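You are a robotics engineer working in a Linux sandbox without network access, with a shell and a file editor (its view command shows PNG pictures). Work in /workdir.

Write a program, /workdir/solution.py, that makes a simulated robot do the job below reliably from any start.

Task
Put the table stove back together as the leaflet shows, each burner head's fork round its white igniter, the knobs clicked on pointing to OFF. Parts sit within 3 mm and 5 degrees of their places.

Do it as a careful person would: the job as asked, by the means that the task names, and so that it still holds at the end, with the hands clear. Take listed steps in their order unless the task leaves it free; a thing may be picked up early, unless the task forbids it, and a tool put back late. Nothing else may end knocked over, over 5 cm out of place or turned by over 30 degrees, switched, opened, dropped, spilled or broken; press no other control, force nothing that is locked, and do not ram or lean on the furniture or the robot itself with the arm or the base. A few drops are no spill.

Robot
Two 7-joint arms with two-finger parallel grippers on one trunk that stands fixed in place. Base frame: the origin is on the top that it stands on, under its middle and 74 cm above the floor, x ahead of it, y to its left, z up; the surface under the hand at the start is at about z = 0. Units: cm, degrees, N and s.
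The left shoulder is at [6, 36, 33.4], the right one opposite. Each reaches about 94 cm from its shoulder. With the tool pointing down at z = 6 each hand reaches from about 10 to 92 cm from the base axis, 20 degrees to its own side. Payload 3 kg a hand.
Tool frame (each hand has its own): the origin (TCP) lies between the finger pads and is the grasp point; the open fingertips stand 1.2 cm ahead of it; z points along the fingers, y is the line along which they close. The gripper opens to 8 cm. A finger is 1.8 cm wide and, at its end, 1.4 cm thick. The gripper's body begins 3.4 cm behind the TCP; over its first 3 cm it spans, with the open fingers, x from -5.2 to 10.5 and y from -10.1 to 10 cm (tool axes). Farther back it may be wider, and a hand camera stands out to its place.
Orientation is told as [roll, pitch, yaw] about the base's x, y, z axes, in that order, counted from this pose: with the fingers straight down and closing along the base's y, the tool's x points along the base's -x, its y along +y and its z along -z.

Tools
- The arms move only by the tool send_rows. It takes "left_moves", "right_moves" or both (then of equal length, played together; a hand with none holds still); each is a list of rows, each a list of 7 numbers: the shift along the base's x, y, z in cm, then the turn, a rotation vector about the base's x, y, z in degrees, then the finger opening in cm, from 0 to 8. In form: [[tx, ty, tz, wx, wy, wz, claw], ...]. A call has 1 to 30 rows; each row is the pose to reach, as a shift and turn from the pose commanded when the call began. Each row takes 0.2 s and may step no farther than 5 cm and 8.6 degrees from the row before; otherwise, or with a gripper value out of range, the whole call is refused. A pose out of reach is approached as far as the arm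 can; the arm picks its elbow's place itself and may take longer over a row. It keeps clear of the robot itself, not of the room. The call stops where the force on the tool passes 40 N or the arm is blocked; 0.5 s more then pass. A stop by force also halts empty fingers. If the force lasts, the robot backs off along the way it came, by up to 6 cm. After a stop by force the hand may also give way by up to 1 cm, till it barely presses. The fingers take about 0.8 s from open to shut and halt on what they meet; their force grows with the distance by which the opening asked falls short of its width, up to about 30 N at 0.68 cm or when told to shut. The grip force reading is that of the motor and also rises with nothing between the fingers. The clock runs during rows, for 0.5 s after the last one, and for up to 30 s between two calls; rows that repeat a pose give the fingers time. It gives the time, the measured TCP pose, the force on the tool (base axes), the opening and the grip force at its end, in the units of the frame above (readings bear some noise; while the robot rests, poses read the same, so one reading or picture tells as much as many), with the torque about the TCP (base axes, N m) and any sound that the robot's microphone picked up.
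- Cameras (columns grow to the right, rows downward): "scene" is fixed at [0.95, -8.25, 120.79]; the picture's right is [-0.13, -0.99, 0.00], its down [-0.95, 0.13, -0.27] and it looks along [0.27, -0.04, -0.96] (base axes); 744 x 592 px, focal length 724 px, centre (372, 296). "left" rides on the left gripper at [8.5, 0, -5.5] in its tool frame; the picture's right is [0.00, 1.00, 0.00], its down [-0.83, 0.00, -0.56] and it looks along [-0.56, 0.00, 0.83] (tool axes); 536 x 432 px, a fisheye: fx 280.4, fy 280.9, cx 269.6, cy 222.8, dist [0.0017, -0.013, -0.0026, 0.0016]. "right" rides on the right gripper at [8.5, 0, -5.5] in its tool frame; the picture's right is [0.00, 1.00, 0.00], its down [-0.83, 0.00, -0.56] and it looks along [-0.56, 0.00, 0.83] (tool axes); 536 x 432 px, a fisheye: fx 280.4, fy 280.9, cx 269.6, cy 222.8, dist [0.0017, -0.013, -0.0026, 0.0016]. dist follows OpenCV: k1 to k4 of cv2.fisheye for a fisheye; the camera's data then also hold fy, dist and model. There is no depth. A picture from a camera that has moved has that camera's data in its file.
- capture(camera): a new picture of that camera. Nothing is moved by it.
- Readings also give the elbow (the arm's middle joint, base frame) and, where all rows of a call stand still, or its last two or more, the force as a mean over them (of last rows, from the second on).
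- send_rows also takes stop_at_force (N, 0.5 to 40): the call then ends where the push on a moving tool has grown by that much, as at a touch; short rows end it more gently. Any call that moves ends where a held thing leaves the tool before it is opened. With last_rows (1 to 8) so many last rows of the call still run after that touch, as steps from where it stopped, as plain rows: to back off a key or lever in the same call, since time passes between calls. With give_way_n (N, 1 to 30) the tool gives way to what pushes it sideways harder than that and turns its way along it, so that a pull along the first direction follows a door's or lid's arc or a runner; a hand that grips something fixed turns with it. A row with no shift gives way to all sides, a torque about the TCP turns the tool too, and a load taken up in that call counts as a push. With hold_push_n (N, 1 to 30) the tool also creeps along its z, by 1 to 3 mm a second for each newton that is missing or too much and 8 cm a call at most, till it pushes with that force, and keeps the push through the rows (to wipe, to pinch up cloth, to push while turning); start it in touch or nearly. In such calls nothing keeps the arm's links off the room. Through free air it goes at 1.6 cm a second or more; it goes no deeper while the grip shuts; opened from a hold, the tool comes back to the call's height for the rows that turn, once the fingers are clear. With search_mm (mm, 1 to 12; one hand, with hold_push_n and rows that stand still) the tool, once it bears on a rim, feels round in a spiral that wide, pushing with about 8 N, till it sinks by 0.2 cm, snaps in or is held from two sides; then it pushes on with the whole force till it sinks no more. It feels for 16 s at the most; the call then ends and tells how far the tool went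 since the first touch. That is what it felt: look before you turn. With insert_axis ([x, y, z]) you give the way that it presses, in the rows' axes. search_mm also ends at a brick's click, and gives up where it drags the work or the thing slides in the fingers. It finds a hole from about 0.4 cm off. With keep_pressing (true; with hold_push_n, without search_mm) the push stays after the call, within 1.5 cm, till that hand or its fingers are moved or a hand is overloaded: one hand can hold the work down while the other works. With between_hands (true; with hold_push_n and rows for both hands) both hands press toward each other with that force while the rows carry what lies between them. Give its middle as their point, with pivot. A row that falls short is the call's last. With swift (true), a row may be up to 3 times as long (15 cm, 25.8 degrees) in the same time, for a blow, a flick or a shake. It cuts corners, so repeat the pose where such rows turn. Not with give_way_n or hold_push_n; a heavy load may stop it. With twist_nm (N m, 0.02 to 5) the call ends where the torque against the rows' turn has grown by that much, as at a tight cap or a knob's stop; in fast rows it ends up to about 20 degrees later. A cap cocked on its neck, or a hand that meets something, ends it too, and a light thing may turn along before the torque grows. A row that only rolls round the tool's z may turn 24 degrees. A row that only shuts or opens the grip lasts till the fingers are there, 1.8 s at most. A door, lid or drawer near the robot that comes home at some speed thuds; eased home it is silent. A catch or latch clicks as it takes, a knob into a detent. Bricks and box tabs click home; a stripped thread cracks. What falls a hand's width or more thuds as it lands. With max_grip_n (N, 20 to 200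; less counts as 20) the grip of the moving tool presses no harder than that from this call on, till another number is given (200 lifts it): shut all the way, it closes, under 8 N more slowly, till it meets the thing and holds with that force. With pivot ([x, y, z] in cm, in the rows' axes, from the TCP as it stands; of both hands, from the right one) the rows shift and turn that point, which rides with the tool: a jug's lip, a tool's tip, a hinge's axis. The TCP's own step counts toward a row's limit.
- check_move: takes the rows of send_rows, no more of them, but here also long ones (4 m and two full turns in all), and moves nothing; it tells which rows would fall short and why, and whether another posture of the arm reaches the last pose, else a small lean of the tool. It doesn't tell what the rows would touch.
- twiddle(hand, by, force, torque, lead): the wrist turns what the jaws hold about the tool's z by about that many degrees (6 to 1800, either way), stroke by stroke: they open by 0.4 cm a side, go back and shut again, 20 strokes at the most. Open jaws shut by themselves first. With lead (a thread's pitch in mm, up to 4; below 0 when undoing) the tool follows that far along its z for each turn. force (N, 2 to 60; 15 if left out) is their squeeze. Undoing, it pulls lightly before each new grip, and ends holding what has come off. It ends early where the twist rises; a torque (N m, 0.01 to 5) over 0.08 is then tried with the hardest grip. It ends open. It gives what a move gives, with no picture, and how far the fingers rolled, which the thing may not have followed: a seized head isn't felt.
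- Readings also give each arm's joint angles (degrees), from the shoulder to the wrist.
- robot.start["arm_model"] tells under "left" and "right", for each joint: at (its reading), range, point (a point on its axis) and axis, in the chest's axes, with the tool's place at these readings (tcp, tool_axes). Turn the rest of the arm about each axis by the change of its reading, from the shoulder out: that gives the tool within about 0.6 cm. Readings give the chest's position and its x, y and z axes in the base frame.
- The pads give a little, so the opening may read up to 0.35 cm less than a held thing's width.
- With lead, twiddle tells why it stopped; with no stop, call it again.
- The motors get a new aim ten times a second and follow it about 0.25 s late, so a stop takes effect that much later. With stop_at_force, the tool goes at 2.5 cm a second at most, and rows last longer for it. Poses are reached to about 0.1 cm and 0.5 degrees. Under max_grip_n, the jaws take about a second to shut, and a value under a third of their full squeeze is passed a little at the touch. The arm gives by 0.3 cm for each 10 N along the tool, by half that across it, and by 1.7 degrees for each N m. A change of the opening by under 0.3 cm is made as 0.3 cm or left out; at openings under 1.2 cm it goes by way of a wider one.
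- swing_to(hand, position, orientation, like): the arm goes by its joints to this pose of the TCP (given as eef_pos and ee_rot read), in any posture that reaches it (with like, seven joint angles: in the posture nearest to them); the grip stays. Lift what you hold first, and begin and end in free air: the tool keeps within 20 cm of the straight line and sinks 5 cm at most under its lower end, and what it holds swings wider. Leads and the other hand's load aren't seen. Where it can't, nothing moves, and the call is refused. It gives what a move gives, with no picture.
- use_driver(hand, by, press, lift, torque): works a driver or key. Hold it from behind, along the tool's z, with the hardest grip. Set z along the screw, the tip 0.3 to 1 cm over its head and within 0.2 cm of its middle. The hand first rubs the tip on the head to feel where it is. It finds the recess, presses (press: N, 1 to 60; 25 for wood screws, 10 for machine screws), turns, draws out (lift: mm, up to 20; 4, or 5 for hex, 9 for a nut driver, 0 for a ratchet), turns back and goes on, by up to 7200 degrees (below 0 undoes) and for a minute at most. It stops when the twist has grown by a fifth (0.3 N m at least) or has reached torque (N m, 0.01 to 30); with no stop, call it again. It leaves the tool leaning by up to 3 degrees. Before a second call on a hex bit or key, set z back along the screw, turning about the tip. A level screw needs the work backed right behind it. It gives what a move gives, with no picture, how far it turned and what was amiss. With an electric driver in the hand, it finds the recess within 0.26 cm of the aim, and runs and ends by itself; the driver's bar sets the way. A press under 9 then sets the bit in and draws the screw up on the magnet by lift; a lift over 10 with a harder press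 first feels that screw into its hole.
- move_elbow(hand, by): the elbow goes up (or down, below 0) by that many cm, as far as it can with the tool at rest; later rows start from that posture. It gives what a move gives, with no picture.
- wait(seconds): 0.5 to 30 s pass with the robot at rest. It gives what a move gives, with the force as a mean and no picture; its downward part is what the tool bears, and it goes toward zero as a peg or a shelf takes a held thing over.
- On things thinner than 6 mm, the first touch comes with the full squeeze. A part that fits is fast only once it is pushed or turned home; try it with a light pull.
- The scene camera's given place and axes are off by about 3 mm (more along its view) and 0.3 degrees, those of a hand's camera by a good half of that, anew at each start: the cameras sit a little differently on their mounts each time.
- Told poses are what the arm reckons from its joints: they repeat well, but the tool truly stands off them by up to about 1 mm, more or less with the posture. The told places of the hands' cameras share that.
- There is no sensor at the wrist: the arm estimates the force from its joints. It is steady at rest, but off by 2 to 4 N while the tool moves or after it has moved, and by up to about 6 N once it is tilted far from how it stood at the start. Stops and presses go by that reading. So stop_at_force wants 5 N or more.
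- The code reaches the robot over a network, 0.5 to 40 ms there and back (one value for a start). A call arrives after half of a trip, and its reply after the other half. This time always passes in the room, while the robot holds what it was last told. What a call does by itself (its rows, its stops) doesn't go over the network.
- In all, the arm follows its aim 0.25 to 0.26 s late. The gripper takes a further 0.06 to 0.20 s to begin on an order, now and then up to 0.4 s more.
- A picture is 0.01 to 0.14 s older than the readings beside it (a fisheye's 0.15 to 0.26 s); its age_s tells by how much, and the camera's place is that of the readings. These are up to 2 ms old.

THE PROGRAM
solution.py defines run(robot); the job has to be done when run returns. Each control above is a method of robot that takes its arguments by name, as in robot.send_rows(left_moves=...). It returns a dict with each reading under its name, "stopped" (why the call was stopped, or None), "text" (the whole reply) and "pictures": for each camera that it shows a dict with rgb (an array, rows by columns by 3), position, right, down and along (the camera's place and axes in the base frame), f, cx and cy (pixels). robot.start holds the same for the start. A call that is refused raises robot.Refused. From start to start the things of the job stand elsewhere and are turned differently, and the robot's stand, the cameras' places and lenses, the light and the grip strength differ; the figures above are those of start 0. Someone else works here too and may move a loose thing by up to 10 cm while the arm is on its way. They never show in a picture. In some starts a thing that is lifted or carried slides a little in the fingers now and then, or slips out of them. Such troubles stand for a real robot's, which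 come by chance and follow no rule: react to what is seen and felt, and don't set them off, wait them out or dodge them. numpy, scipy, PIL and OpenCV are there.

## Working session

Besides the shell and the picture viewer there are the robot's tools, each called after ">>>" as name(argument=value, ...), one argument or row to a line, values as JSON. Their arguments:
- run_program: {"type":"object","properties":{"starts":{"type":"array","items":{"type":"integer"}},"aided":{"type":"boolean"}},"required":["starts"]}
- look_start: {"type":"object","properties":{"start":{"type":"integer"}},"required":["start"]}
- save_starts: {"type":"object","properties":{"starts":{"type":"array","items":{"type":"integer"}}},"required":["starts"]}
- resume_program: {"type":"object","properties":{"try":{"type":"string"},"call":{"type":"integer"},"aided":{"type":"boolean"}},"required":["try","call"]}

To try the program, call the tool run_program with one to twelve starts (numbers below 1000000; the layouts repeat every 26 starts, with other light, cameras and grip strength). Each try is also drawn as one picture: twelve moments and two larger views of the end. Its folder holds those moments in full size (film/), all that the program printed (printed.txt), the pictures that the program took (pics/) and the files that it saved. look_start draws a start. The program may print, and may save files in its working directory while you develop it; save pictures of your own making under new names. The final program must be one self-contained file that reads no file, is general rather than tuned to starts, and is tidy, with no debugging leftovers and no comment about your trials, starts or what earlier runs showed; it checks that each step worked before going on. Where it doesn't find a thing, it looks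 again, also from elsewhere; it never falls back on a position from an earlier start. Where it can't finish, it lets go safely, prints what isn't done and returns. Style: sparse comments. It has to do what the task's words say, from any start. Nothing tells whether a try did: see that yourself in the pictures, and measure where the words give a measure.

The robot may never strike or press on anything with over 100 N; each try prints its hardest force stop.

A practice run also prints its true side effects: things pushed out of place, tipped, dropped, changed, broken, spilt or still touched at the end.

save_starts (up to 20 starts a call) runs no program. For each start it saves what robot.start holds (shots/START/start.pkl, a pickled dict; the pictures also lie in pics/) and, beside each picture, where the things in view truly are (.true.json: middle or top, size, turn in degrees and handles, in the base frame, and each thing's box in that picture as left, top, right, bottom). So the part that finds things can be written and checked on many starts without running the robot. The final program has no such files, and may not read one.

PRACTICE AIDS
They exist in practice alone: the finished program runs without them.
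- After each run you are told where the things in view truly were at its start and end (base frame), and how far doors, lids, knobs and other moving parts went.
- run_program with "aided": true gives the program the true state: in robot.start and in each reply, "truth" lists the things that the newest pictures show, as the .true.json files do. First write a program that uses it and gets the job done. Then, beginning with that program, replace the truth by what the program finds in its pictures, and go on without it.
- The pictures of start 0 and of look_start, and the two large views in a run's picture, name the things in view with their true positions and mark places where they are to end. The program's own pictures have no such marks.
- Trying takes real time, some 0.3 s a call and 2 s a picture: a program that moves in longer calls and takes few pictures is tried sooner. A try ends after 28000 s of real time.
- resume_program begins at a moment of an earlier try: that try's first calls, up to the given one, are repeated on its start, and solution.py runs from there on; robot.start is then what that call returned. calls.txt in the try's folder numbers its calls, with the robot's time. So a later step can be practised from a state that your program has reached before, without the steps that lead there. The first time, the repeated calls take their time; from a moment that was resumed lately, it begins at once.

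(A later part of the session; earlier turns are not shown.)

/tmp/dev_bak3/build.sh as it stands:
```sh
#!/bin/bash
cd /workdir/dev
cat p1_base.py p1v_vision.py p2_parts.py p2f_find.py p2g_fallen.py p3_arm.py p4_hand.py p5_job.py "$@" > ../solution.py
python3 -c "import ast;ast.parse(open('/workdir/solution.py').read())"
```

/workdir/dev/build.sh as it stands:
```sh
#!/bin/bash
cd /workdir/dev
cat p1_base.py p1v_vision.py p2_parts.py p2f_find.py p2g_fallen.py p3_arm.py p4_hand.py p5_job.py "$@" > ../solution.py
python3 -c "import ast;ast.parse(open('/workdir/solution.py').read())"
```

```bash
cd /workdir/dev && cat p3_arm.py p4_hand.py
```

```text
# ---------------------------------------------------------------- arms and room

UPPER, FORE, CRANK, WRIST, HAND = 31.6, 38.4, 8.25, 8.8, 20.7
PARKED = np.array([0, -35, 0, 125, 0, 90, 0.0])
JOINT_WEIGHT = np.array([1.0, 1.3, 0.8, 1.0, 0.5, 0.6, 0.25])

# Balls (x, y, z, radius) that cover each link of the right arm; the left arm is its mirror image.
FOOT = [(0, 0, -28.5, 8.7), (0, 0, -24.8, 8.7), (0, 0, -21.1, 8.7), (-8, 3, -30, 6.5), (-8, -3, -30, 6.5)]
LINKS = [
    [(0, 0, -16, 5.8), (0, -1, -11, 5.8), (0, -4, -5, 5.8), (0, -7.4, 0, 5.6), (0, -2, 0, 5.6)],
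    [(0, 7.4, 0, 5.6), (0, 2, 0, 5.6), (0, 4, 6, 5.8), (0, 1, 12, 5.8), (0, 0, 18, 5.7)],
    [(-8.3, 0, -9, 5.7), (-5, 2, -5, 5.8), (0, 5.6, 0, 5.6), (0, 1, 0, 5.6)],
    [(0, -5.6, 0, 5.6), (-4, -2, 5, 5.8), (-8.3, 0, 10, 5.7)],
    [(0, 0, -23, 5.7), (0, 4, -18, 5), (0, 7.5, -13, 3.5), (0, 8.5, -7, 3.9), (0, 8.3, 0, 4.9), (0, 4, 0, 4.9)],
    [(0, -1, 0, 4.9), (-4.5, 0, 0, 4.8), (-8.8, 0, -4, 4.6), (-8.8, 0, 1, 4.6)],
    [(0, 0, -15, 4.7), (0, 0, -12, 4.6), (0, 7, -12, 3), (0, -7, -12, 3),
     (-3.9, 0, -5.2, 1.6), (-3.9, 0, -7.4, 1.6), (9.1, 0, -6.6, 1.9), (5.5, 0, -8, 1.3)]
    + [(x, y, -4.7, 1.1) for x in (0.9, -0.9) for y in (9, -9)]
    + [(0, y * far, z, r) for y in np.linspace(-1, 1, 7) for far, z, r in ((7.7, -5.8, 2.45), (7.3, -9, 2.8))],
]
MAST = np.array([(0, 0, 2.5, 5.0), (0, 0, 9.5, 3.4), (-5, 0, 10, 3.5), (-9, 0, 10, 3.5), (-14, 0, 90, 12)]
                + [(3.6 - 0.27 * z, 0, z, 2.8) for z in range(14, 84, 5)])


def finger_balls(gap):
    return np.array([(x, side * (gap / 2 + y), z, r) for side in (1, -1)
                     for x, y, z, r in ((0.3, 0.7, 0, 0.8), (-0.3, 0.7, 0, 0.8), (0, 1.1, -0.9, 1.15), (0, 2, -2.4, 1.4))])


def ball_gaps(a, b):
    """Distances between the surfaces of balls a (..., n, 4) and b (..., m, 4)."""
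    p, q = a[..., :3], b[..., :3]
    square = dot(p, p)[..., :, None] + dot(q, q)[..., None, :] - 2 * p @ np.swapaxes(q, -1, -2)
    return np.sqrt(np.maximum(square, 0)) - a[..., :, None, 3] - b[..., None, :, 3]


def outside(*excess):
    """Signed distance from a body, given by how far a point lies beyond each pair of its faces."""
    e = np.stack(np.broadcast_arrays(*excess), -1)
    return norm(np.maximum(e, 0)) + np.minimum(e.max(-1), 0)


class Arm:
    """Kinematics. Postures q are in the right arm's sense of turning; q * sign are the readings."""

    def __init__(self, start, name):
        model = start["arm_model"][name]
        self.name = name
        self.shoulder = np.add(model["point"][0], start["chest position"])
        self.side = np.sign(self.shoulder[1])
        self.sign = np.where(np.arange(7) % 2, 1.0, np.sign(model["axis"][0][2]))
        limits = np.sort(np.array(model["range"]) * self.sign[:, None], 1)
        self.low, self.high = limits[:, 0] + 2, limits[:, 1] - 2
        self.links = [np.array(link, float) * (1, -self.side, 1, 1) for link in LINKS]
        self.foot = np.array(FOOT, float) + np.append(self.shoulder, 0)

    def chain(self, q):
        turns = [about(2, q[..., 0])]
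        for i in range(1, 7):
            turns.append(turns[-1] @ about(2 - i % 2, q[..., i]))
        elbow = self.shoulder + turns[2] @ (CRANK, 0, UPPER)
        wrist = elbow + turns[3] @ (-CRANK, 0, FORE)
        tool = wrist + turns[5] @ (-WRIST, 0, HAND)
        return [self.shoulder + 0 * elbow] * 2 + [elbow, elbow, wrist, wrist, tool], turns

    def tool(self, q):
        places, turns = self.chain(q)
        return frame(places[6], turns[6])

    def balls(self, q, extra):
        places, turns = self.chain(q)
        out = []
        for place, turn, link in zip(places, turns, self.links[:6] + [np.vstack([self.links[6], extra])]):
            p = place[..., None, :] + link[:, :3] @ np.swapaxes(turn, -1, -2)
            out.append(np.concatenate([p, np.broadcast_to(link[:, 3:], p.shape[:-1] + (1,))], -1))
        return np.concatenate(out, -2)

    def postures(self, pose, step=2.0):
        """All postures that reach a pose, the last joint being stepped through its range."""
        def angle(a, b, axis):
            return np.arctan2(dot(np.cross(a, b), axis), dot(a, b))

        last = np.arange(self.low[6] + 0.01, self.high[6], step)
        sixth = pose[:3, :3] @ about(2, -last)
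        z, axis6 = pose[:3, 2], sixth[:, :, 1]
        d = pose[:3, 3] - HAND * z + WRIST * sixth[:, :, 0] - self.shoulder
        l1, l2 = np.hypot(UPPER, CRANK), np.hypot(FORE, CRANK)
        found = []
        with np.errstate(invalid="ignore", divide="ignore"):
            bend = (np.arccos((dot(d, d) - l1 ** 2 - l2 ** 2) / (2 * l1 * l2))
                    + np.arctan2(CRANK, UPPER) + np.arctan2(CRANK, FORE))[:, None]
            rise = np.arctan2(CRANK + FORE * np.sin(bend) - CRANK * np.cos(bend),
                              UPPER + FORE * np.cos(bend) + CRANK * np.sin(bend))
            d = unit(d)
            across = axis6 - dot(axis6, d)[:, None] * d
            c = (dot(axis6, d) / norm(across))[:, None] / np.tan(bend - rise)
            for way in (1, -1):
                n = c * unit(across) + way * np.sqrt(1 - c * c) * np.cross(d, unit(across))
                upper = np.cos(rise) * d + np.sin(rise) * n
                fore = np.cos(bend - rise) * d - np.sin(bend - rise) * n
                axis4 = np.cross(n, d)
                for lean in (1, -1):
                    first = np.arctan2(lean * upper[:, 1], lean * upper[:, 0])
                    axis2 = np.stack([-np.sin(first), np.cos(first), 0 * first], 1)
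                    found.append(np.degrees(np.stack(
                        [first, lean * np.arccos(upper[:, 2]), angle(axis2, axis4, upper), bend[:, 0],
                         angle(axis4, axis6, fore), angle(fore, z, axis6), np.radians(last)], 1)))
            q = np.concatenate(found)
            return q[((q > self.low) & (q < self.high)).all(1)]

    def awkwardness(self, q):
        slack = np.minimum(q - self.low, self.high - q)
        return (((np.maximum(0, 1 - slack / (12, 12, 12, 5, 12, 12, 15))) ** 2).sum(-1) * 2
                + (q[..., 2] / 60) ** 2 + np.abs(q[..., 4]) / 90 + (np.maximum(0, 50 - q[..., 3]) / 12) ** 2)


class Space:
    """What one arm, with its fingers and its load, has to keep clear of."""
    LEAST = (2.0, 2.0, 1.6, 0.8, 0.3, 0.3)
    ROOMY = (1.7, 1.7, 1.2, 1.2, 1.2, 1.2)

    def __init__(self, arm, others, walls, stove, leaflet, posts, fingers, load):
        self.arm, self.walls, self.stove, self.leaflet = arm, walls, stove, leaflet
        self.others, self.extra = np.vstack([MAST, others]), np.vstack([fingers, load])
        self.posts = np.array(list(posts) + [(0, 0, 1, 0)], float)
        self.ends = np.cumsum([len(link) for link in arm.links] + [len(fingers)])

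    def clearances(self, q):
        """Room to spare: of the hand from its own shoulder, of the arm and of the load from the rest of the robot,
        and from the walls, the stove and the parts."""
        balls = self.arm.balls(q, self.extra)
        moving, hand = balls[..., self.ends[0]:, :], balls[..., self.ends[3] + 2:, :]
        body, load = balls[..., self.ends[3] + 2:self.ends[6], :], self.ends[7] - self.ends[3] - 2
        own = np.minimum(ball_gaps(hand, balls[..., :self.ends[1], :]).min(-1), ball_gaps(hand, self.arm.foot).min(-1))
        robot = ball_gaps(moving, self.others).min(-1)
        carried = np.minimum(own, robot[..., -own.shape[-1]:])[..., load:].min(-1, initial=99)
        own, robot = own[..., :load].min(-1), robot[..., :self.ends[7] - self.ends[0]].min(-1)
        x, y, z, r = np.moveaxis(moving, -1, 0)
        back = np.inf if self.leaflet is None else self.leaflet[0, 3] + 19.5
        walls = (np.minimum(np.minimum(y - self.walls[0], self.walls[1] - y), back - x) - r).min(-1)
        x, y, z, r = np.moveaxis(hand, -1, 0)
        posts = outside(np.hypot(x[..., None] - self.posts[:, 0], y[..., None] - self.posts[:, 1]) - self.posts[:, 2],
                        z[..., None] - self.posts[:, 3])
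        mast_plate = outside(x - 7.3, abs(y) - 2.6, abs(z - 9.7) - 0.95)
        things = np.minimum((np.minimum(posts.min(-1), mast_plate) - r).min(-1), (body[..., 2] - body[..., 3]).min(-1))
        if self.stove is None:
            stove = (z - r - 18).min(-1)
        else:
            x, y, z = np.moveaxis(apply(inverse(self.stove), hand[..., :3]), -1, 0)
            box = outside(abs(x) - STOVE_X, abs(y) - STOVE_Y, z - TOP)
            x, y, z = np.moveaxis(apply(inverse(self.leaflet), hand[..., :3]), -1, 0)
            leaflet = outside((0.51 * z - x - 0.8) / 1.12, abs(y) - 21.8, z - 27)
            stove = (np.minimum(box, leaflet) - r).min(-1)
        return np.stack([own, robot, carried, walls, stove, things], -1) - self.LEAST

    def cost(self, q):
        room = self.clearances(q)
        tight = np.maximum(0, 1 - room / (2.5, 2.5, 1.2, 2.5, 1.2, 1.2)) ** 2 @ (14, 14, 2, 2, 2, 2)
        return np.where(room.min(-1) > 0, self.arm.awkwardness(q) + tight, np.inf)

    def reach(self, poses, near=None):
        """The best run of like postures through neighbouring poses, and its cost."""
        runs, total = None, 0.0
        for pose in poses[::-1]:
            q = self.arm.postures(pose)
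            if not len(q):
                return None, np.inf
            if runs is None:
                awkward = self.arm.awkwardness(q)
                q = q[awkward < awkward.min() + 8]
                runs = q[::len(q) // 60 + 1, None]
            else:
                jump = norm((runs[:, :1] - q) * JOINT_WEIGHT)
                runs = np.concatenate([q[jump.argmin(1), None], runs], 1)
                total = total + np.where(jump.min(1) < 30, (jump.min(1) / 30) ** 2, np.inf)
            total = total + self.cost(runs[:, 0]) / len(poses)
            runs, total = runs[np.isfinite(total)], total[np.isfinite(total)]
            if not len(runs):
                return None, np.inf
        if near is not None:
            total = total + norm((runs[:, 0] - near) * JOINT_WEIGHT) / 60
        return runs[total.argmin()], total.min()

    def passable(self, a, b, least, lean, floor):
        q = np.linspace(a, b, int(np.abs(b - a).max() / 1.5) + 2)
        places, turns = self.arm.chain(q)
        height = places[6][:, 2]
        return ((self.clearances(q) > least).all() and -turns[6][:, 2, 2].max() > np.cos(np.radians(lean))
                and height.min() > max(floor, height[[0, -1]].min() - 3) and height.max() < height[[0, -1]].max() + 4)

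    def relax(self, path, cruise):
        """Pull a path taut, clear of everything, with the tool upright and near the cruising height."""
        def faults(q):
            places, turns = self.arm.chain(q)
            high = places[6][..., 2:] - cruise[:, None]
            return np.concatenate([np.maximum(0, 2.5 - self.clearances(q)) * 12, turns[6][..., :2, 2] * 45,
                                   np.minimum(0.8 * high, 4 * high)], -1)

        def energy(p):
            return (faults(p[1:-1]) ** 2).sum() + ((np.diff(p, axis=0) * JOINT_WEIGHT) ** 2).sum()

        n = len(path) - 2
        spring = np.kron(2 * np.eye(n) - np.eye(n, k=1) - np.eye(n, k=-1), np.diag(JOINT_WEIGHT ** 2))
        damping, best = 0.3, energy(path)
        for _ in range(30):
            f = faults(path[1:-1] + np.vstack([np.zeros(7), 0.2 * np.eye(7)])[:, None])
            slope = np.moveaxis(f[1:] - f[0], 0, 1) / 0.2
            pull = (slope @ f[0][..., None])[..., 0] - np.diff(path, 2, axis=0) * JOINT_WEIGHT ** 2
            stiff = spring.copy()
            for i in range(n):
                stiff[7 * i:7 * i + 7, 7 * i:7 * i + 7] += slope[i] @ slope[i].T
            trial = path.copy()
            trial[1:-1] -= np.linalg.solve(stiff + damping * np.eye(7 * n), pull.ravel()).reshape(n, 7)
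            trial[1:-1] = np.clip(trial[1:-1], self.arm.low, self.arm.high)
            now = energy(trial)
            if 0 <= best - now < 0.002 * best:
                break
            path, best, damping = (trial, now, damping / 2) if now < best else (path, best, damping * 5 + 0.1)
        return path

    def route(self, a, b, lean):
        """Postures to swing through from a to b, or None."""
        ends = self.clearances(np.array([a, b])).min(0)
        tools = [self.arm.tool(a), self.arm.tool(b)]
        lean += max(tilt_of(t @ DOWN) for t in tools)
        roomy, least = np.minimum(ends - 0.3, self.ROOMY), np.minimum(ends - 0.3, 0)
        floor = min(t[2, 3] for t in tools)
        floor -= 3 if floor > 12 else 0.5
        if self.passable(a, b, roomy, lean, floor):
            return [b]
        chance = np.random.default_rng(0)
        n = int(np.clip(np.abs((b - a) * JOINT_WEIGHT).max() / 5, 8, 22))
        for attempt in range(10):
            via = (a + b) / 2 + chance.normal(size=7) * min(attempt, 4) * (8, 8, 8, 8, 15, 10, 20)
            via = np.clip(via, self.arm.low, self.arm.high)
            path = np.vstack([np.linspace(a, via, n // 2 + 1), np.linspace(via, b, n // 2 + 1)[1:]])
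            cruise = np.linspace(tools[0][2, 3], tools[1][2, 3], len(path))[1:-1] + min(attempt, 4) * 1.5
            path = self.relax(path, cruise)
            allowed = lean + 3 * attempt
            if all(self.passable(p, q, least, allowed, floor) for p, q in zip(path, path[1:])):
                stops, i, room = [], 0, self.clearances(path)
                while i < len(path) - 1:
                    i = next((j for j in range(len(path) - 1, i + 1, -1) if self.passable(
                        path[i], path[j], (room[i:j + 1].min(0) - 0.3).clip(least, self.ROOMY), allowed, floor)), i + 1)
                    stops.append(path[i])
                return stops
        return None


class Hand:
    """One arm with its gripper and camera. hold is the pose of the load in the tool's frame."""

    def __init__(self, job, name):
        self.job, self.robot, self.name = job, job.robot, name
        self.arm = Arm(job.robot.start, name)
        self.claw, self.load, self.grip, self.hold = min(8.0, self.gap), None, None, None
        self.mount = inverse(self.pose) @ camera_pose(job.robot.start["pictures"][name])

    def reading(self, what):
        return np.array(self.job.reply[self.name + "_" + what], float)

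    @property
    def pose(self):
        turn = Rotation.from_euler("xyz", self.reading("ee_rot"), degrees=True)
        return frame(self.reading("eef_pos"), turn.as_matrix()) @ DOWN

    @property
    def q(self):
        return self.reading("joint angles") * self.arm.sign

    @property
    def gap(self):
        return float(self.reading("finger_gap"))

    @property
    def parked(self):
        return np.abs(self.q - PARKED).max() < 6

    def call(self, control, **arguments):
        try:
            self.job.reply = getattr(self.robot, control)(**arguments)
        except self.robot.Refused as reason:
            raise Refusal(f"the {self.name} arm refused a move: {reason}")
        stopped = self.job.reply["stopped"]
        if self.load and ("left the tool" in (stopped or "") or self.gap < self.grip.width / 2 - 0.2):
            part, self.load = self.load, None
            part.lose(self.pose @ self.hold)
            raise Trouble(f"the {part.name} slipped out of the fingers")
        return stopped

    def swing(self, q, halvings=4):
        """Go to a posture by the joints. A swing that is refused is halved, a short one is made by rows."""
        tool = self.arm.tool(q)
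        turn = Rotation.from_matrix((tool @ DOWN)[:3, :3]).as_euler("xyz", degrees=True)
        try:
            stopped = self.call("swing_to", hand=self.name, position=tool[:3, 3].tolist(), orientation=turn.tolist(),
                                like=(q * self.arm.sign).tolist())
        except Refusal:
            if np.abs(q - self.q).max() > 25 and halvings:
                for stop in ((self.q + q) / 2, q):
                    self.swing(stop, halvings - 1)
                return
            stopped = self.move(tool, 2)
        if stopped or norm((self.pose - tool)[:3, 3]) > 1.5:
            raise Trouble(f"the {self.name} arm was stopped on its way")

    def move(self, target, step=1.0, **options):
        """Go straight to a pose; tells why the move was stopped, if it was."""
        now = self.pose
        change = np.concatenate([target[:3, 3] - now[:3, 3], turn_vector(target @ inverse(now))])
        n = int(min(30, max(norm(change[:3]) / step, norm(change[3:]) / 4) + 1))
        return self.send([change * (i + 1) / n for i in range(n)], **options)

    def send(self, steps, **options):
        rows = [[*map(float, step), self.claw] for step in steps]
        return self.call("send_rows", **{self.name + "_moves": rows}, **options)

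    def fingers(self, opening):
        self.claw = float(opening)
        self.send(np.zeros((3, 6)))

    def look(self):
        self.call("wait", seconds=0.5)
        return View(self.robot.capture(camera=self.name)["pictures"][self.name], self)
```

```bash
cd /workdir/dev && cat p5_job.py; cat inj2.py
```

```text
# ---------------------------------------------------------------- the job

CRUISE, BASE_RADIUS, ROOM_WIDTH = 13.5, 11.2, 143
HOVERS = [(0, CRUISE), (7, CRUISE), (3, 8), (0, 0)]
LEANS = [(0,), (12, -12), (22, -24), (-36, 6, -6), (-46, 33, -3, 3)]
LOOKOUTS = [(56, -6), (56, -38), (30, -38), (28, -4), (30, 36), (56, 36)]
ELSEWHERE = [(0, 0), (-7, 7), (6, -3)]
RESTS_ON = {"crown": "head", "cap": "crown", "ring": "support"}
SEARCH_FORCE = {"head": 8, "knob": 14}


class Job:
    def __init__(self, robot):
        self.robot, self.reply = robot, robot.start
        self.hands = [Hand(self, "right"), Hand(self, "left")]
        self.parts = stove_parts()
        self.stove, self.leaflet, self.walls, self.astray = None, None, (-52, 66), False

    # ---- moving about

    def other(self, hand):
        return self.hands[hand is self.hands[0]]

    def space(self, hand, skip=(), opening=None):
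        """The room as it is now or, given an opening, as it will be for that hand with the other one parked."""
        other, fingers = self.other(hand), finger_balls(opening or hand.gap)
        load = hand.load.balls(hand.hold) if hand.load and not opening else np.zeros((0, 4))
        posts = [p.post() for p in self.parts if p.pose is not None and p is not hand.load and p not in skip]
        if self.stove is not None:
            posts += [(*apply(self.stove, pin.middle)[:2], pin.outer, pin.top) for pin in JETS + IGNITERS
                      if not any(norm(p.seat[:2, 3] - pin.middle[:2]) < 4 for p in skip)]
        others = np.vstack([other.arm.balls(PARKED if opening else other.q, finger_balls(8)), other.arm.foot])
        return Space(hand.arm, others, self.walls, self.stove, self.leaflet, posts, fingers, load)

    def travel(self, hand, q, skip=()):
        if np.abs(q - hand.q).max() < 0.3:
            return
        space = self.space(hand, skip)
        stops = space.route(hand.q, q, 12 if hand.load else 30)
        if stops is None and not hand.load:
            there, back = space.route(hand.q, PARKED, 30), space.route(PARKED, q, 30)
            stops = there and back and there + back
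        if stops is None:
            raise Trouble(f"there is no free way for the {hand.name} arm")
        for stop in stops:
            hand.swing(stop)

    def park(self, hand):
        if not hand.parked:
            self.travel(hand, PARKED)

    def look_from(self, hand, pose):
        self.park(self.other(hand))
        if hand.claw < 8:
            hand.fingers(8)
        run, _ = self.space(hand).reach([pose], hand.q)
        if run is not None:
            self.travel(hand, run[0])
        return hand.look()

    # ---- looking

    def screens(self, *but):
        things = [(BODY, self.stove), (SHEET, self.leaflet @ SHEET_LEAN)]
        return things + self.fittings(*but)

    def fittings(self, *but):
        return [(p.shape, p.pose) for p in self.parts if p.fitted and p not in but]

    def overview(self, dx, dy):
        return [self.look_from(self.hands[y > 0], hand_pose(x + dx, y + dy, 34, 0, -20)) for x, y in LOOKOUTS]

    def look_round(self, place, height):
        """Pictures of a place from up to three sides."""
        sides = []
        for aside, hand in product((0, 7), self.hands):
            near = place + aside * unit(self.stove[:2, 3] - (14, 0) - place)
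            poses = [flat(*near, height + aside / 2, yaw) @ hand_pose(-2, 0, 0) for yaw in range(0, 360, 30)]
            poses = [pose for pose in poses if self.space(hand, (), 8).reach([pose])[1] < 12]
            sides.append((min(len(poses), 8) - aside / 2 + 0.5 * (not hand.parked), hand, poses))
        _, hand, poses = max(sides, key=lambda option: option[0])
        return [self.look_from(hand, pose) for pose in poses[::-(-len(poses) // 3) or 1]]

    def explore(self):
        """Find the stove, the room round it and the parts, and align both cameras on the stove."""
        for hand in self.hands:
            self.park(hand)
        for shift in ELSEWHERE:
            views = self.overview(*shift)
            stove, score = find_stove(views[::3], flat(40, -5), (16, 26, 20))
            if score > 0.45:
                break
        else:
            raise Trouble("the stove is not to be seen")
        self.stove, self.leaflet = stove, find_leaflet(views, stove)
        for hand in self.hands[::-1]:
            side = hand.arm.side
            for rise in (0, 3):
                close = [self.look_from(hand, self.stove @ hand_pose(x, side * y, z + rise, side * yaw))
                         for x, y, z, yaw in ((-3, 0, 24, 0), (2, 4, 17, -90), (2, -4, 17, 90))]
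                stove, score = align_camera(hand, close, self.stove)
                if score > 0.5:
                    self.stove = stove
                    break
            else:
                raise Trouble(f"the {hand.name} camera does not show the stove clearly")
        self.take_stock(views)
        places = [p.pose[1, 3] - p.radius - 1 for p in self.parts if p.pose is not None]
        wall = find_wall(views[1:3], min(places + [-48]))
        self.walls = wall, max(self.walls[1], wall + ROOM_WIDTH)

    def take_stock(self, views):
        loose = [p for p in self.parts if not p.fitted]
        found = find_parts(views, loose, self.screens())
        for part in loose:
            part.pose = found[part][0] if part in found else None

    def survey(self, shift):
        """Look over the table anew, for the stove and the loose parts."""
        views = self.overview(*shift)
        stove, score = find_stove(views[::3], self.stove, (11, 11, 16))
        if score > 0.45 and apart(stove, self.stove) > 0.6:
            self.shift_stove(stove)
        self.astray = False
        self.take_stock(views)
        return views

    def known(self, but):
        return [(BODY, self.stove)] + [(p.shape, p.pose) for p in self.parts if p.pose is not None and p is not but]

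    def examine(self, part, rims):
        """See from close by whether a part lies with its rim about in one of these poses, and which way up."""
        best, things = 0.38, self.known(part)
        for rim in rims:
            views = [view.wipe(things) for view in self.look_round(rim[:2, 3], rim[2, 3] + part.radius + 6.5)]
            screens = things[:1] + [thing for thing in things[1:] if apart(thing[1], rim) < 8]
            pose, score = unravel(views, part, rim, self.stove, screens) if views else (None, 0)
            if score > best:
                part.pose, best = pose, score
            if best > 0.44:
                return

    def rummage(self, part, views, near, far):
        """Look for a part that may lie any way."""
        if views:
            views = [view.wipe(self.known(part)) for view in views]
            self.examine(part, rim_poses(views, part, near, far, self.stove, self.leaflet))

    def seek(self, part):
        """Look for a part where it fell, then all over the table; tells whether it is found."""
        if part.fell is not None and apart(part.fell, self.stove @ part.seat) < 4:
            self.look_at_seat(part, self.look_round(part.fell[:2, 3], 19), part.fell, 0.42)
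        if part.fell is not None and part.pose is None:
            self.rummage(part, self.look_round(part.fell[:2, 3], 22), part.fell[:2, 3], 9)
        for shift in ELSEWHERE:
            if part.pose is not None:
                break
            views = self.survey(shift)
            if part.pose is None:
                self.rummage(part, views, (self.stove if part.fell is None else part.fell)[:2, 3], 20)
            elif part.fell is not None:
                self.examine(part, [part.pose @ part.middle])
        return part.pose is not None

    def shift_stove(self, pose):
        for part in self.parts:
            if part.fitted:
                part.pose = pose @ inverse(self.stove) @ part.pose
        self.stove = pose

    def locate(self, hand, part, close):
        """Look at a part that is about to be taken; tells whether it lies as it was thought to."""
        view, before, screens = hand.look(), part.pose, self.screens(part)
        if not close and Trace(view, part.shape, before, screens).share < 0.4:
            return True
        if tilt_of(before) > 2:
            pose, score = settle([view], part, before, (0.15, 0.15, 0.1, 2, 2, 2), screens)
        elif close:
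            start = search(view, part.shape, before, 0.4, screens)
            pose, score = refine([view], part.shape, before, (0.1, 0.1, 0, 0, 0, 1.5), screens, start)
        else:
            pose, score = match(view, part, before, 1.8, screens)
        if score < 0.3 * part.clarity:
            part.pose = None
            raise Trouble(f"the {part.name} is no longer where it was")
        part.pose = pose
        return apart(pose, before) < 1 and abs(wrap(yaw_of(pose) - yaw_of(before))) < 12

    def inspect(self, hand, view):
        """See how the load sits in the fingers."""
        pose, score = settle([view], hand.load, view.tool, (0.35, 0.08, 0.3, 4, 12, 4), tail=hand.hold)
        if score < 0.42 * hand.load.clarity:
            raise Trouble(f"the {hand.load.name} does not show in the fingers")
        hand.hold = inverse(view.tool) @ pose
        if hand.load.kind == "knob" and hand.gap < 1.5:  # the pads keep the fin in line
            hand.hold = hand.hold @ flat(0, 0, 0, -wrap(np.degrees(np.arctan2(*hand.hold[1, :2])), 180))

    def sight_stove(self, views, screens):
        start = search(views[0], STOVE, self.stove, 0.6, screens)
        pose, score = refine(views, STOVE, self.stove, (0.12, 0.12, 0, 0, 0, 0.12), screens, start)
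        if score < 0.3:
            self.astray = True
            raise Trouble("the stove is not where it was")
        self.shift_stove(pose)

    def sight(self, hand, view):
        """See where the load belongs: on the stove, but centred on what it will rest on."""
        part, held = hand.load, [(hand.load.shape, view.tool @ hand.hold)]
        self.sight_stove([view], self.fittings() + held)
        seat = self.stove @ part.seat
        for base in self.stack(part.seat):
            if base.kind == RESTS_ON.get(part.kind):
                pose, score = refine([view], base.shape, base.pose, (0.08, 0.08, 0, 0, 0, 1), self.fittings(base) + held)
                base.pose = pose if score > 0.4 else base.pose
                seat[:2, 3] += 0.75 * (base.pose - seat)[:2, 3]
        return seat

    def look_at_seat(self, part, views, near, least):
        """See how a part lies that may be on its seat, turned about as near is."""
        if views:
            self.sight_stove(views, self.fittings(part) + [(part.shape, near)])
            seat = self.stove @ part.seat
            seat = seat @ flat(0, 0, 0, yaw_of(near) - yaw_of(seat) - self.twist(part, near))
            part.pose, score = settle(views, part, seat, (0.2, 0.2, 0.15, 4, 4, 3), self.fittings(part))
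            if score * colour_suits(views[0], part, part.pose) < least * part.clarity:
                part.lose(near)

    def verify(self, hand, part):
        """See whether a part that has been let go sits in its place; in doubt, look from more sides."""
        near = part.pose
        for again in (False, True):
            self.look_at_seat(part, self.look_round(near[:2, 3], 19) if again else [hand.look()], near, 0.33)
            if part.pose is not None and self.accept(part):
                return
        raise Trouble(f"the {part.name} does not sit right")

    def accept(self, part):
        """Count a part as fitted if it sits in its place."""
        seat, pose = self.stove @ part.seat, part.pose
        play = 10 if part.kind in ("pan", "head") else 4.5  # once they are down, the igniter holds these in line
        if (apart(pose, seat) < 0.26 and -0.4 < pose[2, 3] - seat[2, 3] < 0.2 and tilt_of(pose) < 4
                and abs(self.twist(part, pose)) < play):
            part.pose, part.fitted = flat(*pose[:2, 3], seat[2, 3], yaw_of(pose)), True
        return part.fitted

    def twist(self, part, pose):
        return wrap(yaw_of(pose) - yaw_of(self.stove @ part.seat), part.period) if part.period else 0

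    # ---- planning

    def stack(self, place):
        """The fitted parts at a place on the stove."""
        return [p for p in self.parts if p.fitted and apart(p.seat, place) < 3]

    def around(self, part):
        """The part and what it lies on or against."""
        x, y, radius, _ = part.post()
        posts = {p: p.post() for p in self.parts if p.pose is not None}
        return [p for p, post in posts.items() if np.hypot(post[0] - x, post[1] - y) < post[2] + radius - 0.3]

    def gets_at(self, part, grip, lean, around):
        """Whether the open fingers can come straight down on a part."""
        points = apply(part.pose @ grip.tool(lean), finger_points(grip.opening))
        things = [(p.shape, p.pose) for p in around] + [(STOVE + SPINDLES, self.stove)]
        return points[:, 2].min() > -0.05 and not blocked(points, points + 9 * UP, things, 0.02).any()

    def way_out(self, part):
        """The shift that takes a part far enough from an arm's base to be lifted."""
        x, y, radius, _ = part.post()
        offset = min(((x, y) - hand.arm.shoulder[:2] for hand in self.hands), key=norm)
        return flat(*unit(offset) * max(0, BASE_RADIUS + radius - norm(offset)))

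    def pick_poses(self, part, tool, ahead=0, height=CRUISE):
        down = part.pose @ tool
        above = part.post()[3] + 0.7 + TIP - down[2, 3]
        hover = flat(ahead, 0, max(height - part.pose[2, 3], 6.5)) @ self.way_out(part) @ down
        return [hover, raised(down, max(above, 1.5)), down]

    def pick_run(self, hand, part, grip, lean):
        """The postures that bring the fingers down to a part, and their cost."""
        around = self.around(part)
        if not self.gets_at(part, grip, lean, around):
            return None, np.inf
        space = self.space(hand, around, grip.opening)
        for i, hover in enumerate(HOVERS if part.pose[0, 3] < 28 else HOVERS[:1]):
            run, cost = space.reach(self.pick_poses(part, grip.tool(lean), *hover), hand.q)
            if run is not None:
                break
        return run, cost + 2 * i

    def place_poses(self, part, seat, tool):
        down = seat @ tool
        aside = unit((seat - down)[:2, 3]) * (part.radius + 1.5) * (part.kind == "pan")
        return [flat(*aside, 6.5) @ down, raised(down, 2.8), down]

    def place_run(self, hand, part, grip, tool, near=None):
        """The best turn of the part about its seat, the postures that bring it there, and their cost."""
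        space = self.space(hand, [part] + self.stack(part.seat), grip.opening)
        if part.period:
            yaws = np.arange(0, 360, part.period)
        else:
            yaws = np.arange(0, 360, 90 if part.kind == "ring" else 30) - yaw_of(tool @ DOWN)
        options = [(yaw, *space.reach(self.place_poses(part, self.stove @ part.seat @ flat(0, 0, 0, yaw), tool), near))
                   for yaw in yaws]
        return min(options, key=lambda option: option[2])

    def plan(self, part, failed):
        """The hand, grip and lean that suit both where the part lies and where it belongs."""
        best, least, grips = None, np.inf, part.grips + part.righting_grips()
        for level, leans in enumerate(LEANS):
            for hand, lean in product(self.hands, leans):
                placing = {}
                for grip in grips:
                    down = part.pose @ grip.tool(lean)
                    cost = grip.drawback + 1.5 * level + 0.5 * hand.parked
                    tried = [pose for by, pose in failed if by is hand and apart(pose, down) < 5]
                    cost += len(tried) + 5 ** sum(norm(turn_vector(inverse(pose) @ down)) < 25 for pose in tried) - 1
                    if cost < least and grip.drawback >= DETOUR:
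                        cost += self.release(hand, part, grip.tool(lean))[0] / 4
                    if cost < least:
                        cost += self.pick_run(hand, part, grip, lean)[1]
                    if cost < least and grip.drawback < DETOUR:
                        key = grip.site, grip.angle % (part.period or 1)
                        if key not in placing:
                            placing[key] = self.place_run(hand, part, grip, grip.tool(lean))[2]
                        cost += min(placing[key], DETOUR)
                    if cost < least:
                        best, least = (hand, grip, lean), cost
            if least < 7 + level:
                break
        if best is None:
            part.lose(part.pose)
            raise Trouble(f"there is no way to grip the {part.name}")
        return best

    def release(self, hand, part, tool):
        """The cost of the best pose to let a part go in, and that pose: upright, or tipped so that it falls upright."""
        balls, options = hand.arm.links[6], [(np.inf, np.eye(4))]
        for tip in range(-75, 76, 5):
            pose = nudge(np.append((0, 0, 0), tip * tool[:3, 1]))
            rest, clear = -part.bottom(pose), 0.6 - (apply(pose @ tool, balls[:, :3])[:, 2] - balls[:, 3]).min()
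            if tilt_of(pose @ tool @ DOWN) < 89:
                options.append(((tip / 20) ** 4 + 10 * max(0, clear - rest), raised(pose, max(rest, clear))))
        return min(options, key=lambda option: option[0])

    def free_spots(self, part):
        """Places on the table with room for a part and the gripper, the best first."""
        spots = grid((20, 2), (44, 2)) + (38, 0)
        x, y, _ = apply(inverse(self.stove), np.pad(spots, ((0, 0), (0, 1)))).T
        posts = np.array([p.post() for p in self.parts if p.pose is not None and p is not part]
                         + [(0, 0, 10, 0)] + [(*hand.arm.shoulder[:2], 14, 0) for hand in self.hands])
        room = np.minimum((norm(spots[:, None] - posts[:, :2]) - posts[:, 2]).min(1), spots[:, 1] - self.walls[0] - 5)
        room = np.minimum(room, outside(-x - STOVE_X, abs(y) - STOVE_Y - 3) - 1) - part.radius
        order = np.argsort(0.08 * norm(spots - self.stove[:2, 3]) + 0.04 * norm(spots - part.pose[:2, 3]) - room.clip(max=8))
        return spots[order[room[order] > 0.5]]

    # ---- handling

    def pick(self, part, hand, grip, lean):
        """Take a part up; gives False if it lies otherwise than was planned for."""
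        tool, skip = grip.tool(lean), self.around(part)
        self.park(self.other(hand))
        hand.fingers(grip.opening)
        for close in (False, True):
            run, _ = self.pick_run(hand, part, grip, lean)
            if run is None:
                return False
            if not close or np.abs(run[0] - hand.q).max() > 8:
                self.travel(hand, run[0])
            if close:
                self.travel(hand, run[1], skip)
            if not self.locate(hand, part, close):
                return False
        hover, above, down = self.pick_poses(part, tool)
        hand.move(above)
        touched = hand.move(down, 0.3, stop_at_force=8)
        if norm((hand.pose - down)[:3, 3]) > 0.3:
            raise Trouble(f"the fingers did not get down to the {part.name}")
        if touched:
            hand.move(raised(hand.pose, 0.08))
        hand.fingers(0)
        if abs(hand.gap + 0.15 - grip.width) > 0.45:
            hand.fingers(grip.opening)
            raise Trouble(f"the fingers missed the {part.name}")
        hand.load, hand.grip, hand.hold = part, grip, inverse(hand.pose) @ part.pose
        if hand.move(self.way_out(part) @ raised(hand.pose, 3), 0.5):
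            raise Trouble(f"the {part.name} did not come up")
        self.travel(hand, run[0], skip)
        self.inspect(hand, hand.look())
        if tilt_of(hand.pose @ hand.hold) > tilt_of(part.pose) + 20:
            raise Trouble(f"the {part.name} hangs askew")
        return True

    def let_go(self, hand, opening):
        part, hand.load = hand.load, None
        part.pose = hand.pose @ hand.hold
        hand.fingers(opening)
        hand.move(raised(hand.pose, 7), 1.2)

    def lower(self, hand, down):
        """Lower the load till it touches, and feel for its pin if it catches; tells whether it went home."""
        kind = hand.load.kind
        hand.move(raised(down, 2.2))
        hand.move(raised(down, -0.5), 0.15, stop_at_force=6)
        heard = self.reply["text"]
        if kind in SEARCH_FORCE and hand.pose[2, 3] - down[2, 3] > 0.4:
            hand.send(np.zeros((3, 6)), hold_push_n=SEARCH_FORCE[kind], search_mm=3, insert_axis=[0, 0, -1])
            heard += self.reply["text"]
        if kind != "knob":
            return hand.pose[2, 3] - down[2, 3] < 0.3
        for force in (20, 30):
            if "snap" not in heard and hand.pose[2, 3] - down[2, 3] < 0.5:
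                hand.move(raised(hand.pose, -1.6), 0.1, stop_at_force=force)
                heard += self.reply["text"]
        return "snap" in heard

    def place(self, hand, part):
        skip = self.stack(part.seat)
        for _ in range(3):
            yaw, run, _ = self.place_run(hand, part, hand.grip, inverse(hand.hold), hand.q)
            if run is None or hand.grip.drawback >= DETOUR:
                raise Trouble(f"the {part.name} has to be taken another way")
            self.travel(hand, run[0])
            view = hand.look()
            self.inspect(hand, view)
            seat, hold = self.sight(hand, view) @ flat(0, 0, 0, yaw), hand.hold
            hand.move(raised(seat, 2.8) @ inverse(hold), 1.5)
            self.inspect(hand, hand.look())
            down = seat @ inverse(hand.hold)
            if self.lower(hand, down):
                self.let_go(hand, max(1.6, hand.grip.width + 0.8))
                return self.verify(hand, part)
            hand.move(raised(down, 4))
            self.inspect(hand, hand.look())
        raise Trouble(f"the {part.name} does not go home")

    def set_down(self, hand, spots):
        """Put the load on one of the spots or, if none is in reach, straight down."""
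        part, space = hand.load, self.space(hand, [hand.load], hand.grip.opening)
        pose = self.release(hand, part, inverse(hand.hold))[1]
        for limit, spot in product((8, 20), spots):
            downs = [flat(*spot, 0, yaw) @ pose @ inverse(hand.hold) for yaw in range(0, 360, 30)]
            runs = [space.reach([raised(down, CRUISE), raised(down, 4), down], hand.q) for down in downs]
            (run, cost), down = min(zip(runs, downs), key=lambda option: option[0][1])
            if cost < limit:
                self.travel(hand, run[0])
                self.travel(hand, run[1])
                break
        else:
            down = raised(hand.pose, -part.bottom(hand.pose @ hand.hold))
        hand.move(raised(down, -0.3), 0.3, stop_at_force=6)
        self.let_go(hand, hand.grip.opening)
        pose = part.pose
        part.lose(pose)
        if tilt_of(pose) < 12 and part.bottom(pose) < 1:
            part.pose = flat(*pose[:2, 3], 0, yaw_of(pose))

    def recover(self):
        """Get both hands empty and clear of the things."""
        for hand in self.hands:
            for spots in (slice(0, 120, 4), slice(30, 200, 6), slice(0)):
                try:
                    if hand.pose[2, 3] < CRUISE + 1:
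                        hand.move(raised(hand.pose, CRUISE + 1.5 - hand.pose[2, 3]))
                    if hand.load:
                        self.set_down(hand, self.free_spots(hand.load)[spots])
                    break
                except Trouble as trouble:
                    print(f"Trying again: {trouble}.")

    def fit(self, part):
        failed = []
        for _ in range(12):
            try:
                if self.astray:
                    self.survey(ELSEWHERE[0])
                if part.pose is None and not self.seek(part):
                    break
                if part.kind != "knob" and self.accept(part):
                    return
                hand, grip, lean = self.plan(part, failed)
                failed.append((hand, part.pose @ grip.tool(lean)))
                if self.pick(part, hand, grip, lean):
                    return self.place(hand, part)
                failed.pop()
            except Trouble as trouble:
                print(f"Trying again: {trouble}.")
                self.recover()
        raise Trouble(f"the {part.name} " + ("is not to be seen" if part.pose is None else "could not be fitted"))

    def assemble(self):
        try:
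            self.explore()
            for part in self.parts:
                self.fit(part)
        except Trouble as trouble:
            print(f"Stopping: {trouble}.")
        for hand in self.hands:
            try:
                self.park(hand)
            except Trouble as trouble:
                print(f"Not parked: {trouble}.")
        left = [part.name for part in self.parts if not part.fitted]
        print("Not done: " + ", ".join(left) + "." if left else "The stove is together.")


def run(robot):
    Job(robot).assemble()

# ======== fault injection: drop parts on purpose and let the program recover
import types
RNG, DROPS, _place = [], set(), Job.place
def place(job, hand, part):
    if not RNG: RNG.append(np.random.default_rng(int(abs(job.robot.start['pictures']['scene']['position'][0]) * 1e4)))
    rng = RNG[0]
    if part in DROPS or rng.random() > 0.45:
        DROPS.add(part); return _place(job, hand, part)
    DROPS.add(part); small = part.rim.outer < 3.5
    mode = rng.choice(['stove', 'stove', 'edge', 'edge', 'part', 'seat', 'tumble', 'here'] if small else ['stove', 'seat', 'part', 'here'])
    for _ in range(60):
        z, yaw = CRUISE, rng.uniform(0, 360)
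        if mode == 'stove': at = apply(job.stove, (rng.uniform(-9 + part.radius / 2, 7), rng.uniform(-15, 15), 0))[:2]
        elif mode == 'edge': at = apply(job.stove, [(-11 + rng.uniform(-2, 1), rng.uniform(-17, 17), 0), (rng.uniform(-9, 7), rng.choice([-1, 1]) * (19 + rng.uniform(-1, 2)), 0)][rng.integers(2)])[:2]
        elif mode == 'part':
            o = rng.choice([p for p in job.parts if p.pose is not None and p is not part]); at = o.pose[:2, 3] + rng.normal(size=2) * 0.5 * max(o.radius, part.radius)
        elif mode == 'seat': at = (job.stove @ part.seat)[:2, 3] + rng.normal(size=2) * 0.5; z = part.seat[2, 3] + 4
        elif mode == 'here': break
        else: at = job.free_spots(part)[rng.integers(20)]
        pose = flat(*at, z, yaw) @ nudge(np.append((0, 0, 0), inverse(hand.hold)[:3, 1] * (rng.uniform(-80, 80) if mode == 'tumble' else 0)))
        run, cost = job.space(hand).reach([pose @ inverse(hand.hold)], hand.q)
        if cost < 6: job.travel(hand, run[0]); break
    hand.load = None; hand.fingers(min(8, hand.grip.width + 1.5)); part.lose(hand.pose @ hand.hold)
    raise Trouble(f'DROP {mode} {part.name}')
Job.place = place
```

```bash
cd /workdir/dev && cp -r /workdir/dev /tmp/dev_bak4 && ./build.sh dbg.py inj2.py && wc -l ../solution.py && cat stats.py
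```

```text
1702 ../solution.py
import re,sys,glob,collections,numpy as np
np.set_printoptions(precision=2,suppress=True,linewidth=200)
D=collections.defaultdict(list); big=[]
for f in sum([sorted(glob.glob(f'/workdir/runs/{p}*/trace.txt')) for p in sys.argv[1:]],[]):
    for l in open(f):
        m=re.search(r'#(\d+) (inspect|verify|match|locate) (.*?) (\d\.\d\d) err \[(.*?)\] yaw (\S+) tilt (\S+)/(\S+)',l)
        if m:
            e=np.array(m[5].split(),float); row=[float(m[4]),np.hypot(*e[:2]),abs(e[2]),abs(float(m[6])),abs(float(m[7])-float(m[8]))]
            D[m[2],m[3]].append(row)
            if row[1]>.17 or row[2]>.2 or row[3]>3 or row[4]>3.5: big.append(f.split('/')[3]+' '+l.strip()[:120])
for k in sorted(D):
    a=np.array(D[k]); print(k,len(a),'score min/med %.2f %.2f'%(a[:,0].min(),np.median(a[:,0])),'med',np.median(a[:,1:],0),'p90',np.percentile(a[:,1:],90,axis=0))
print('\n'.join(big[:int(60)]))
```

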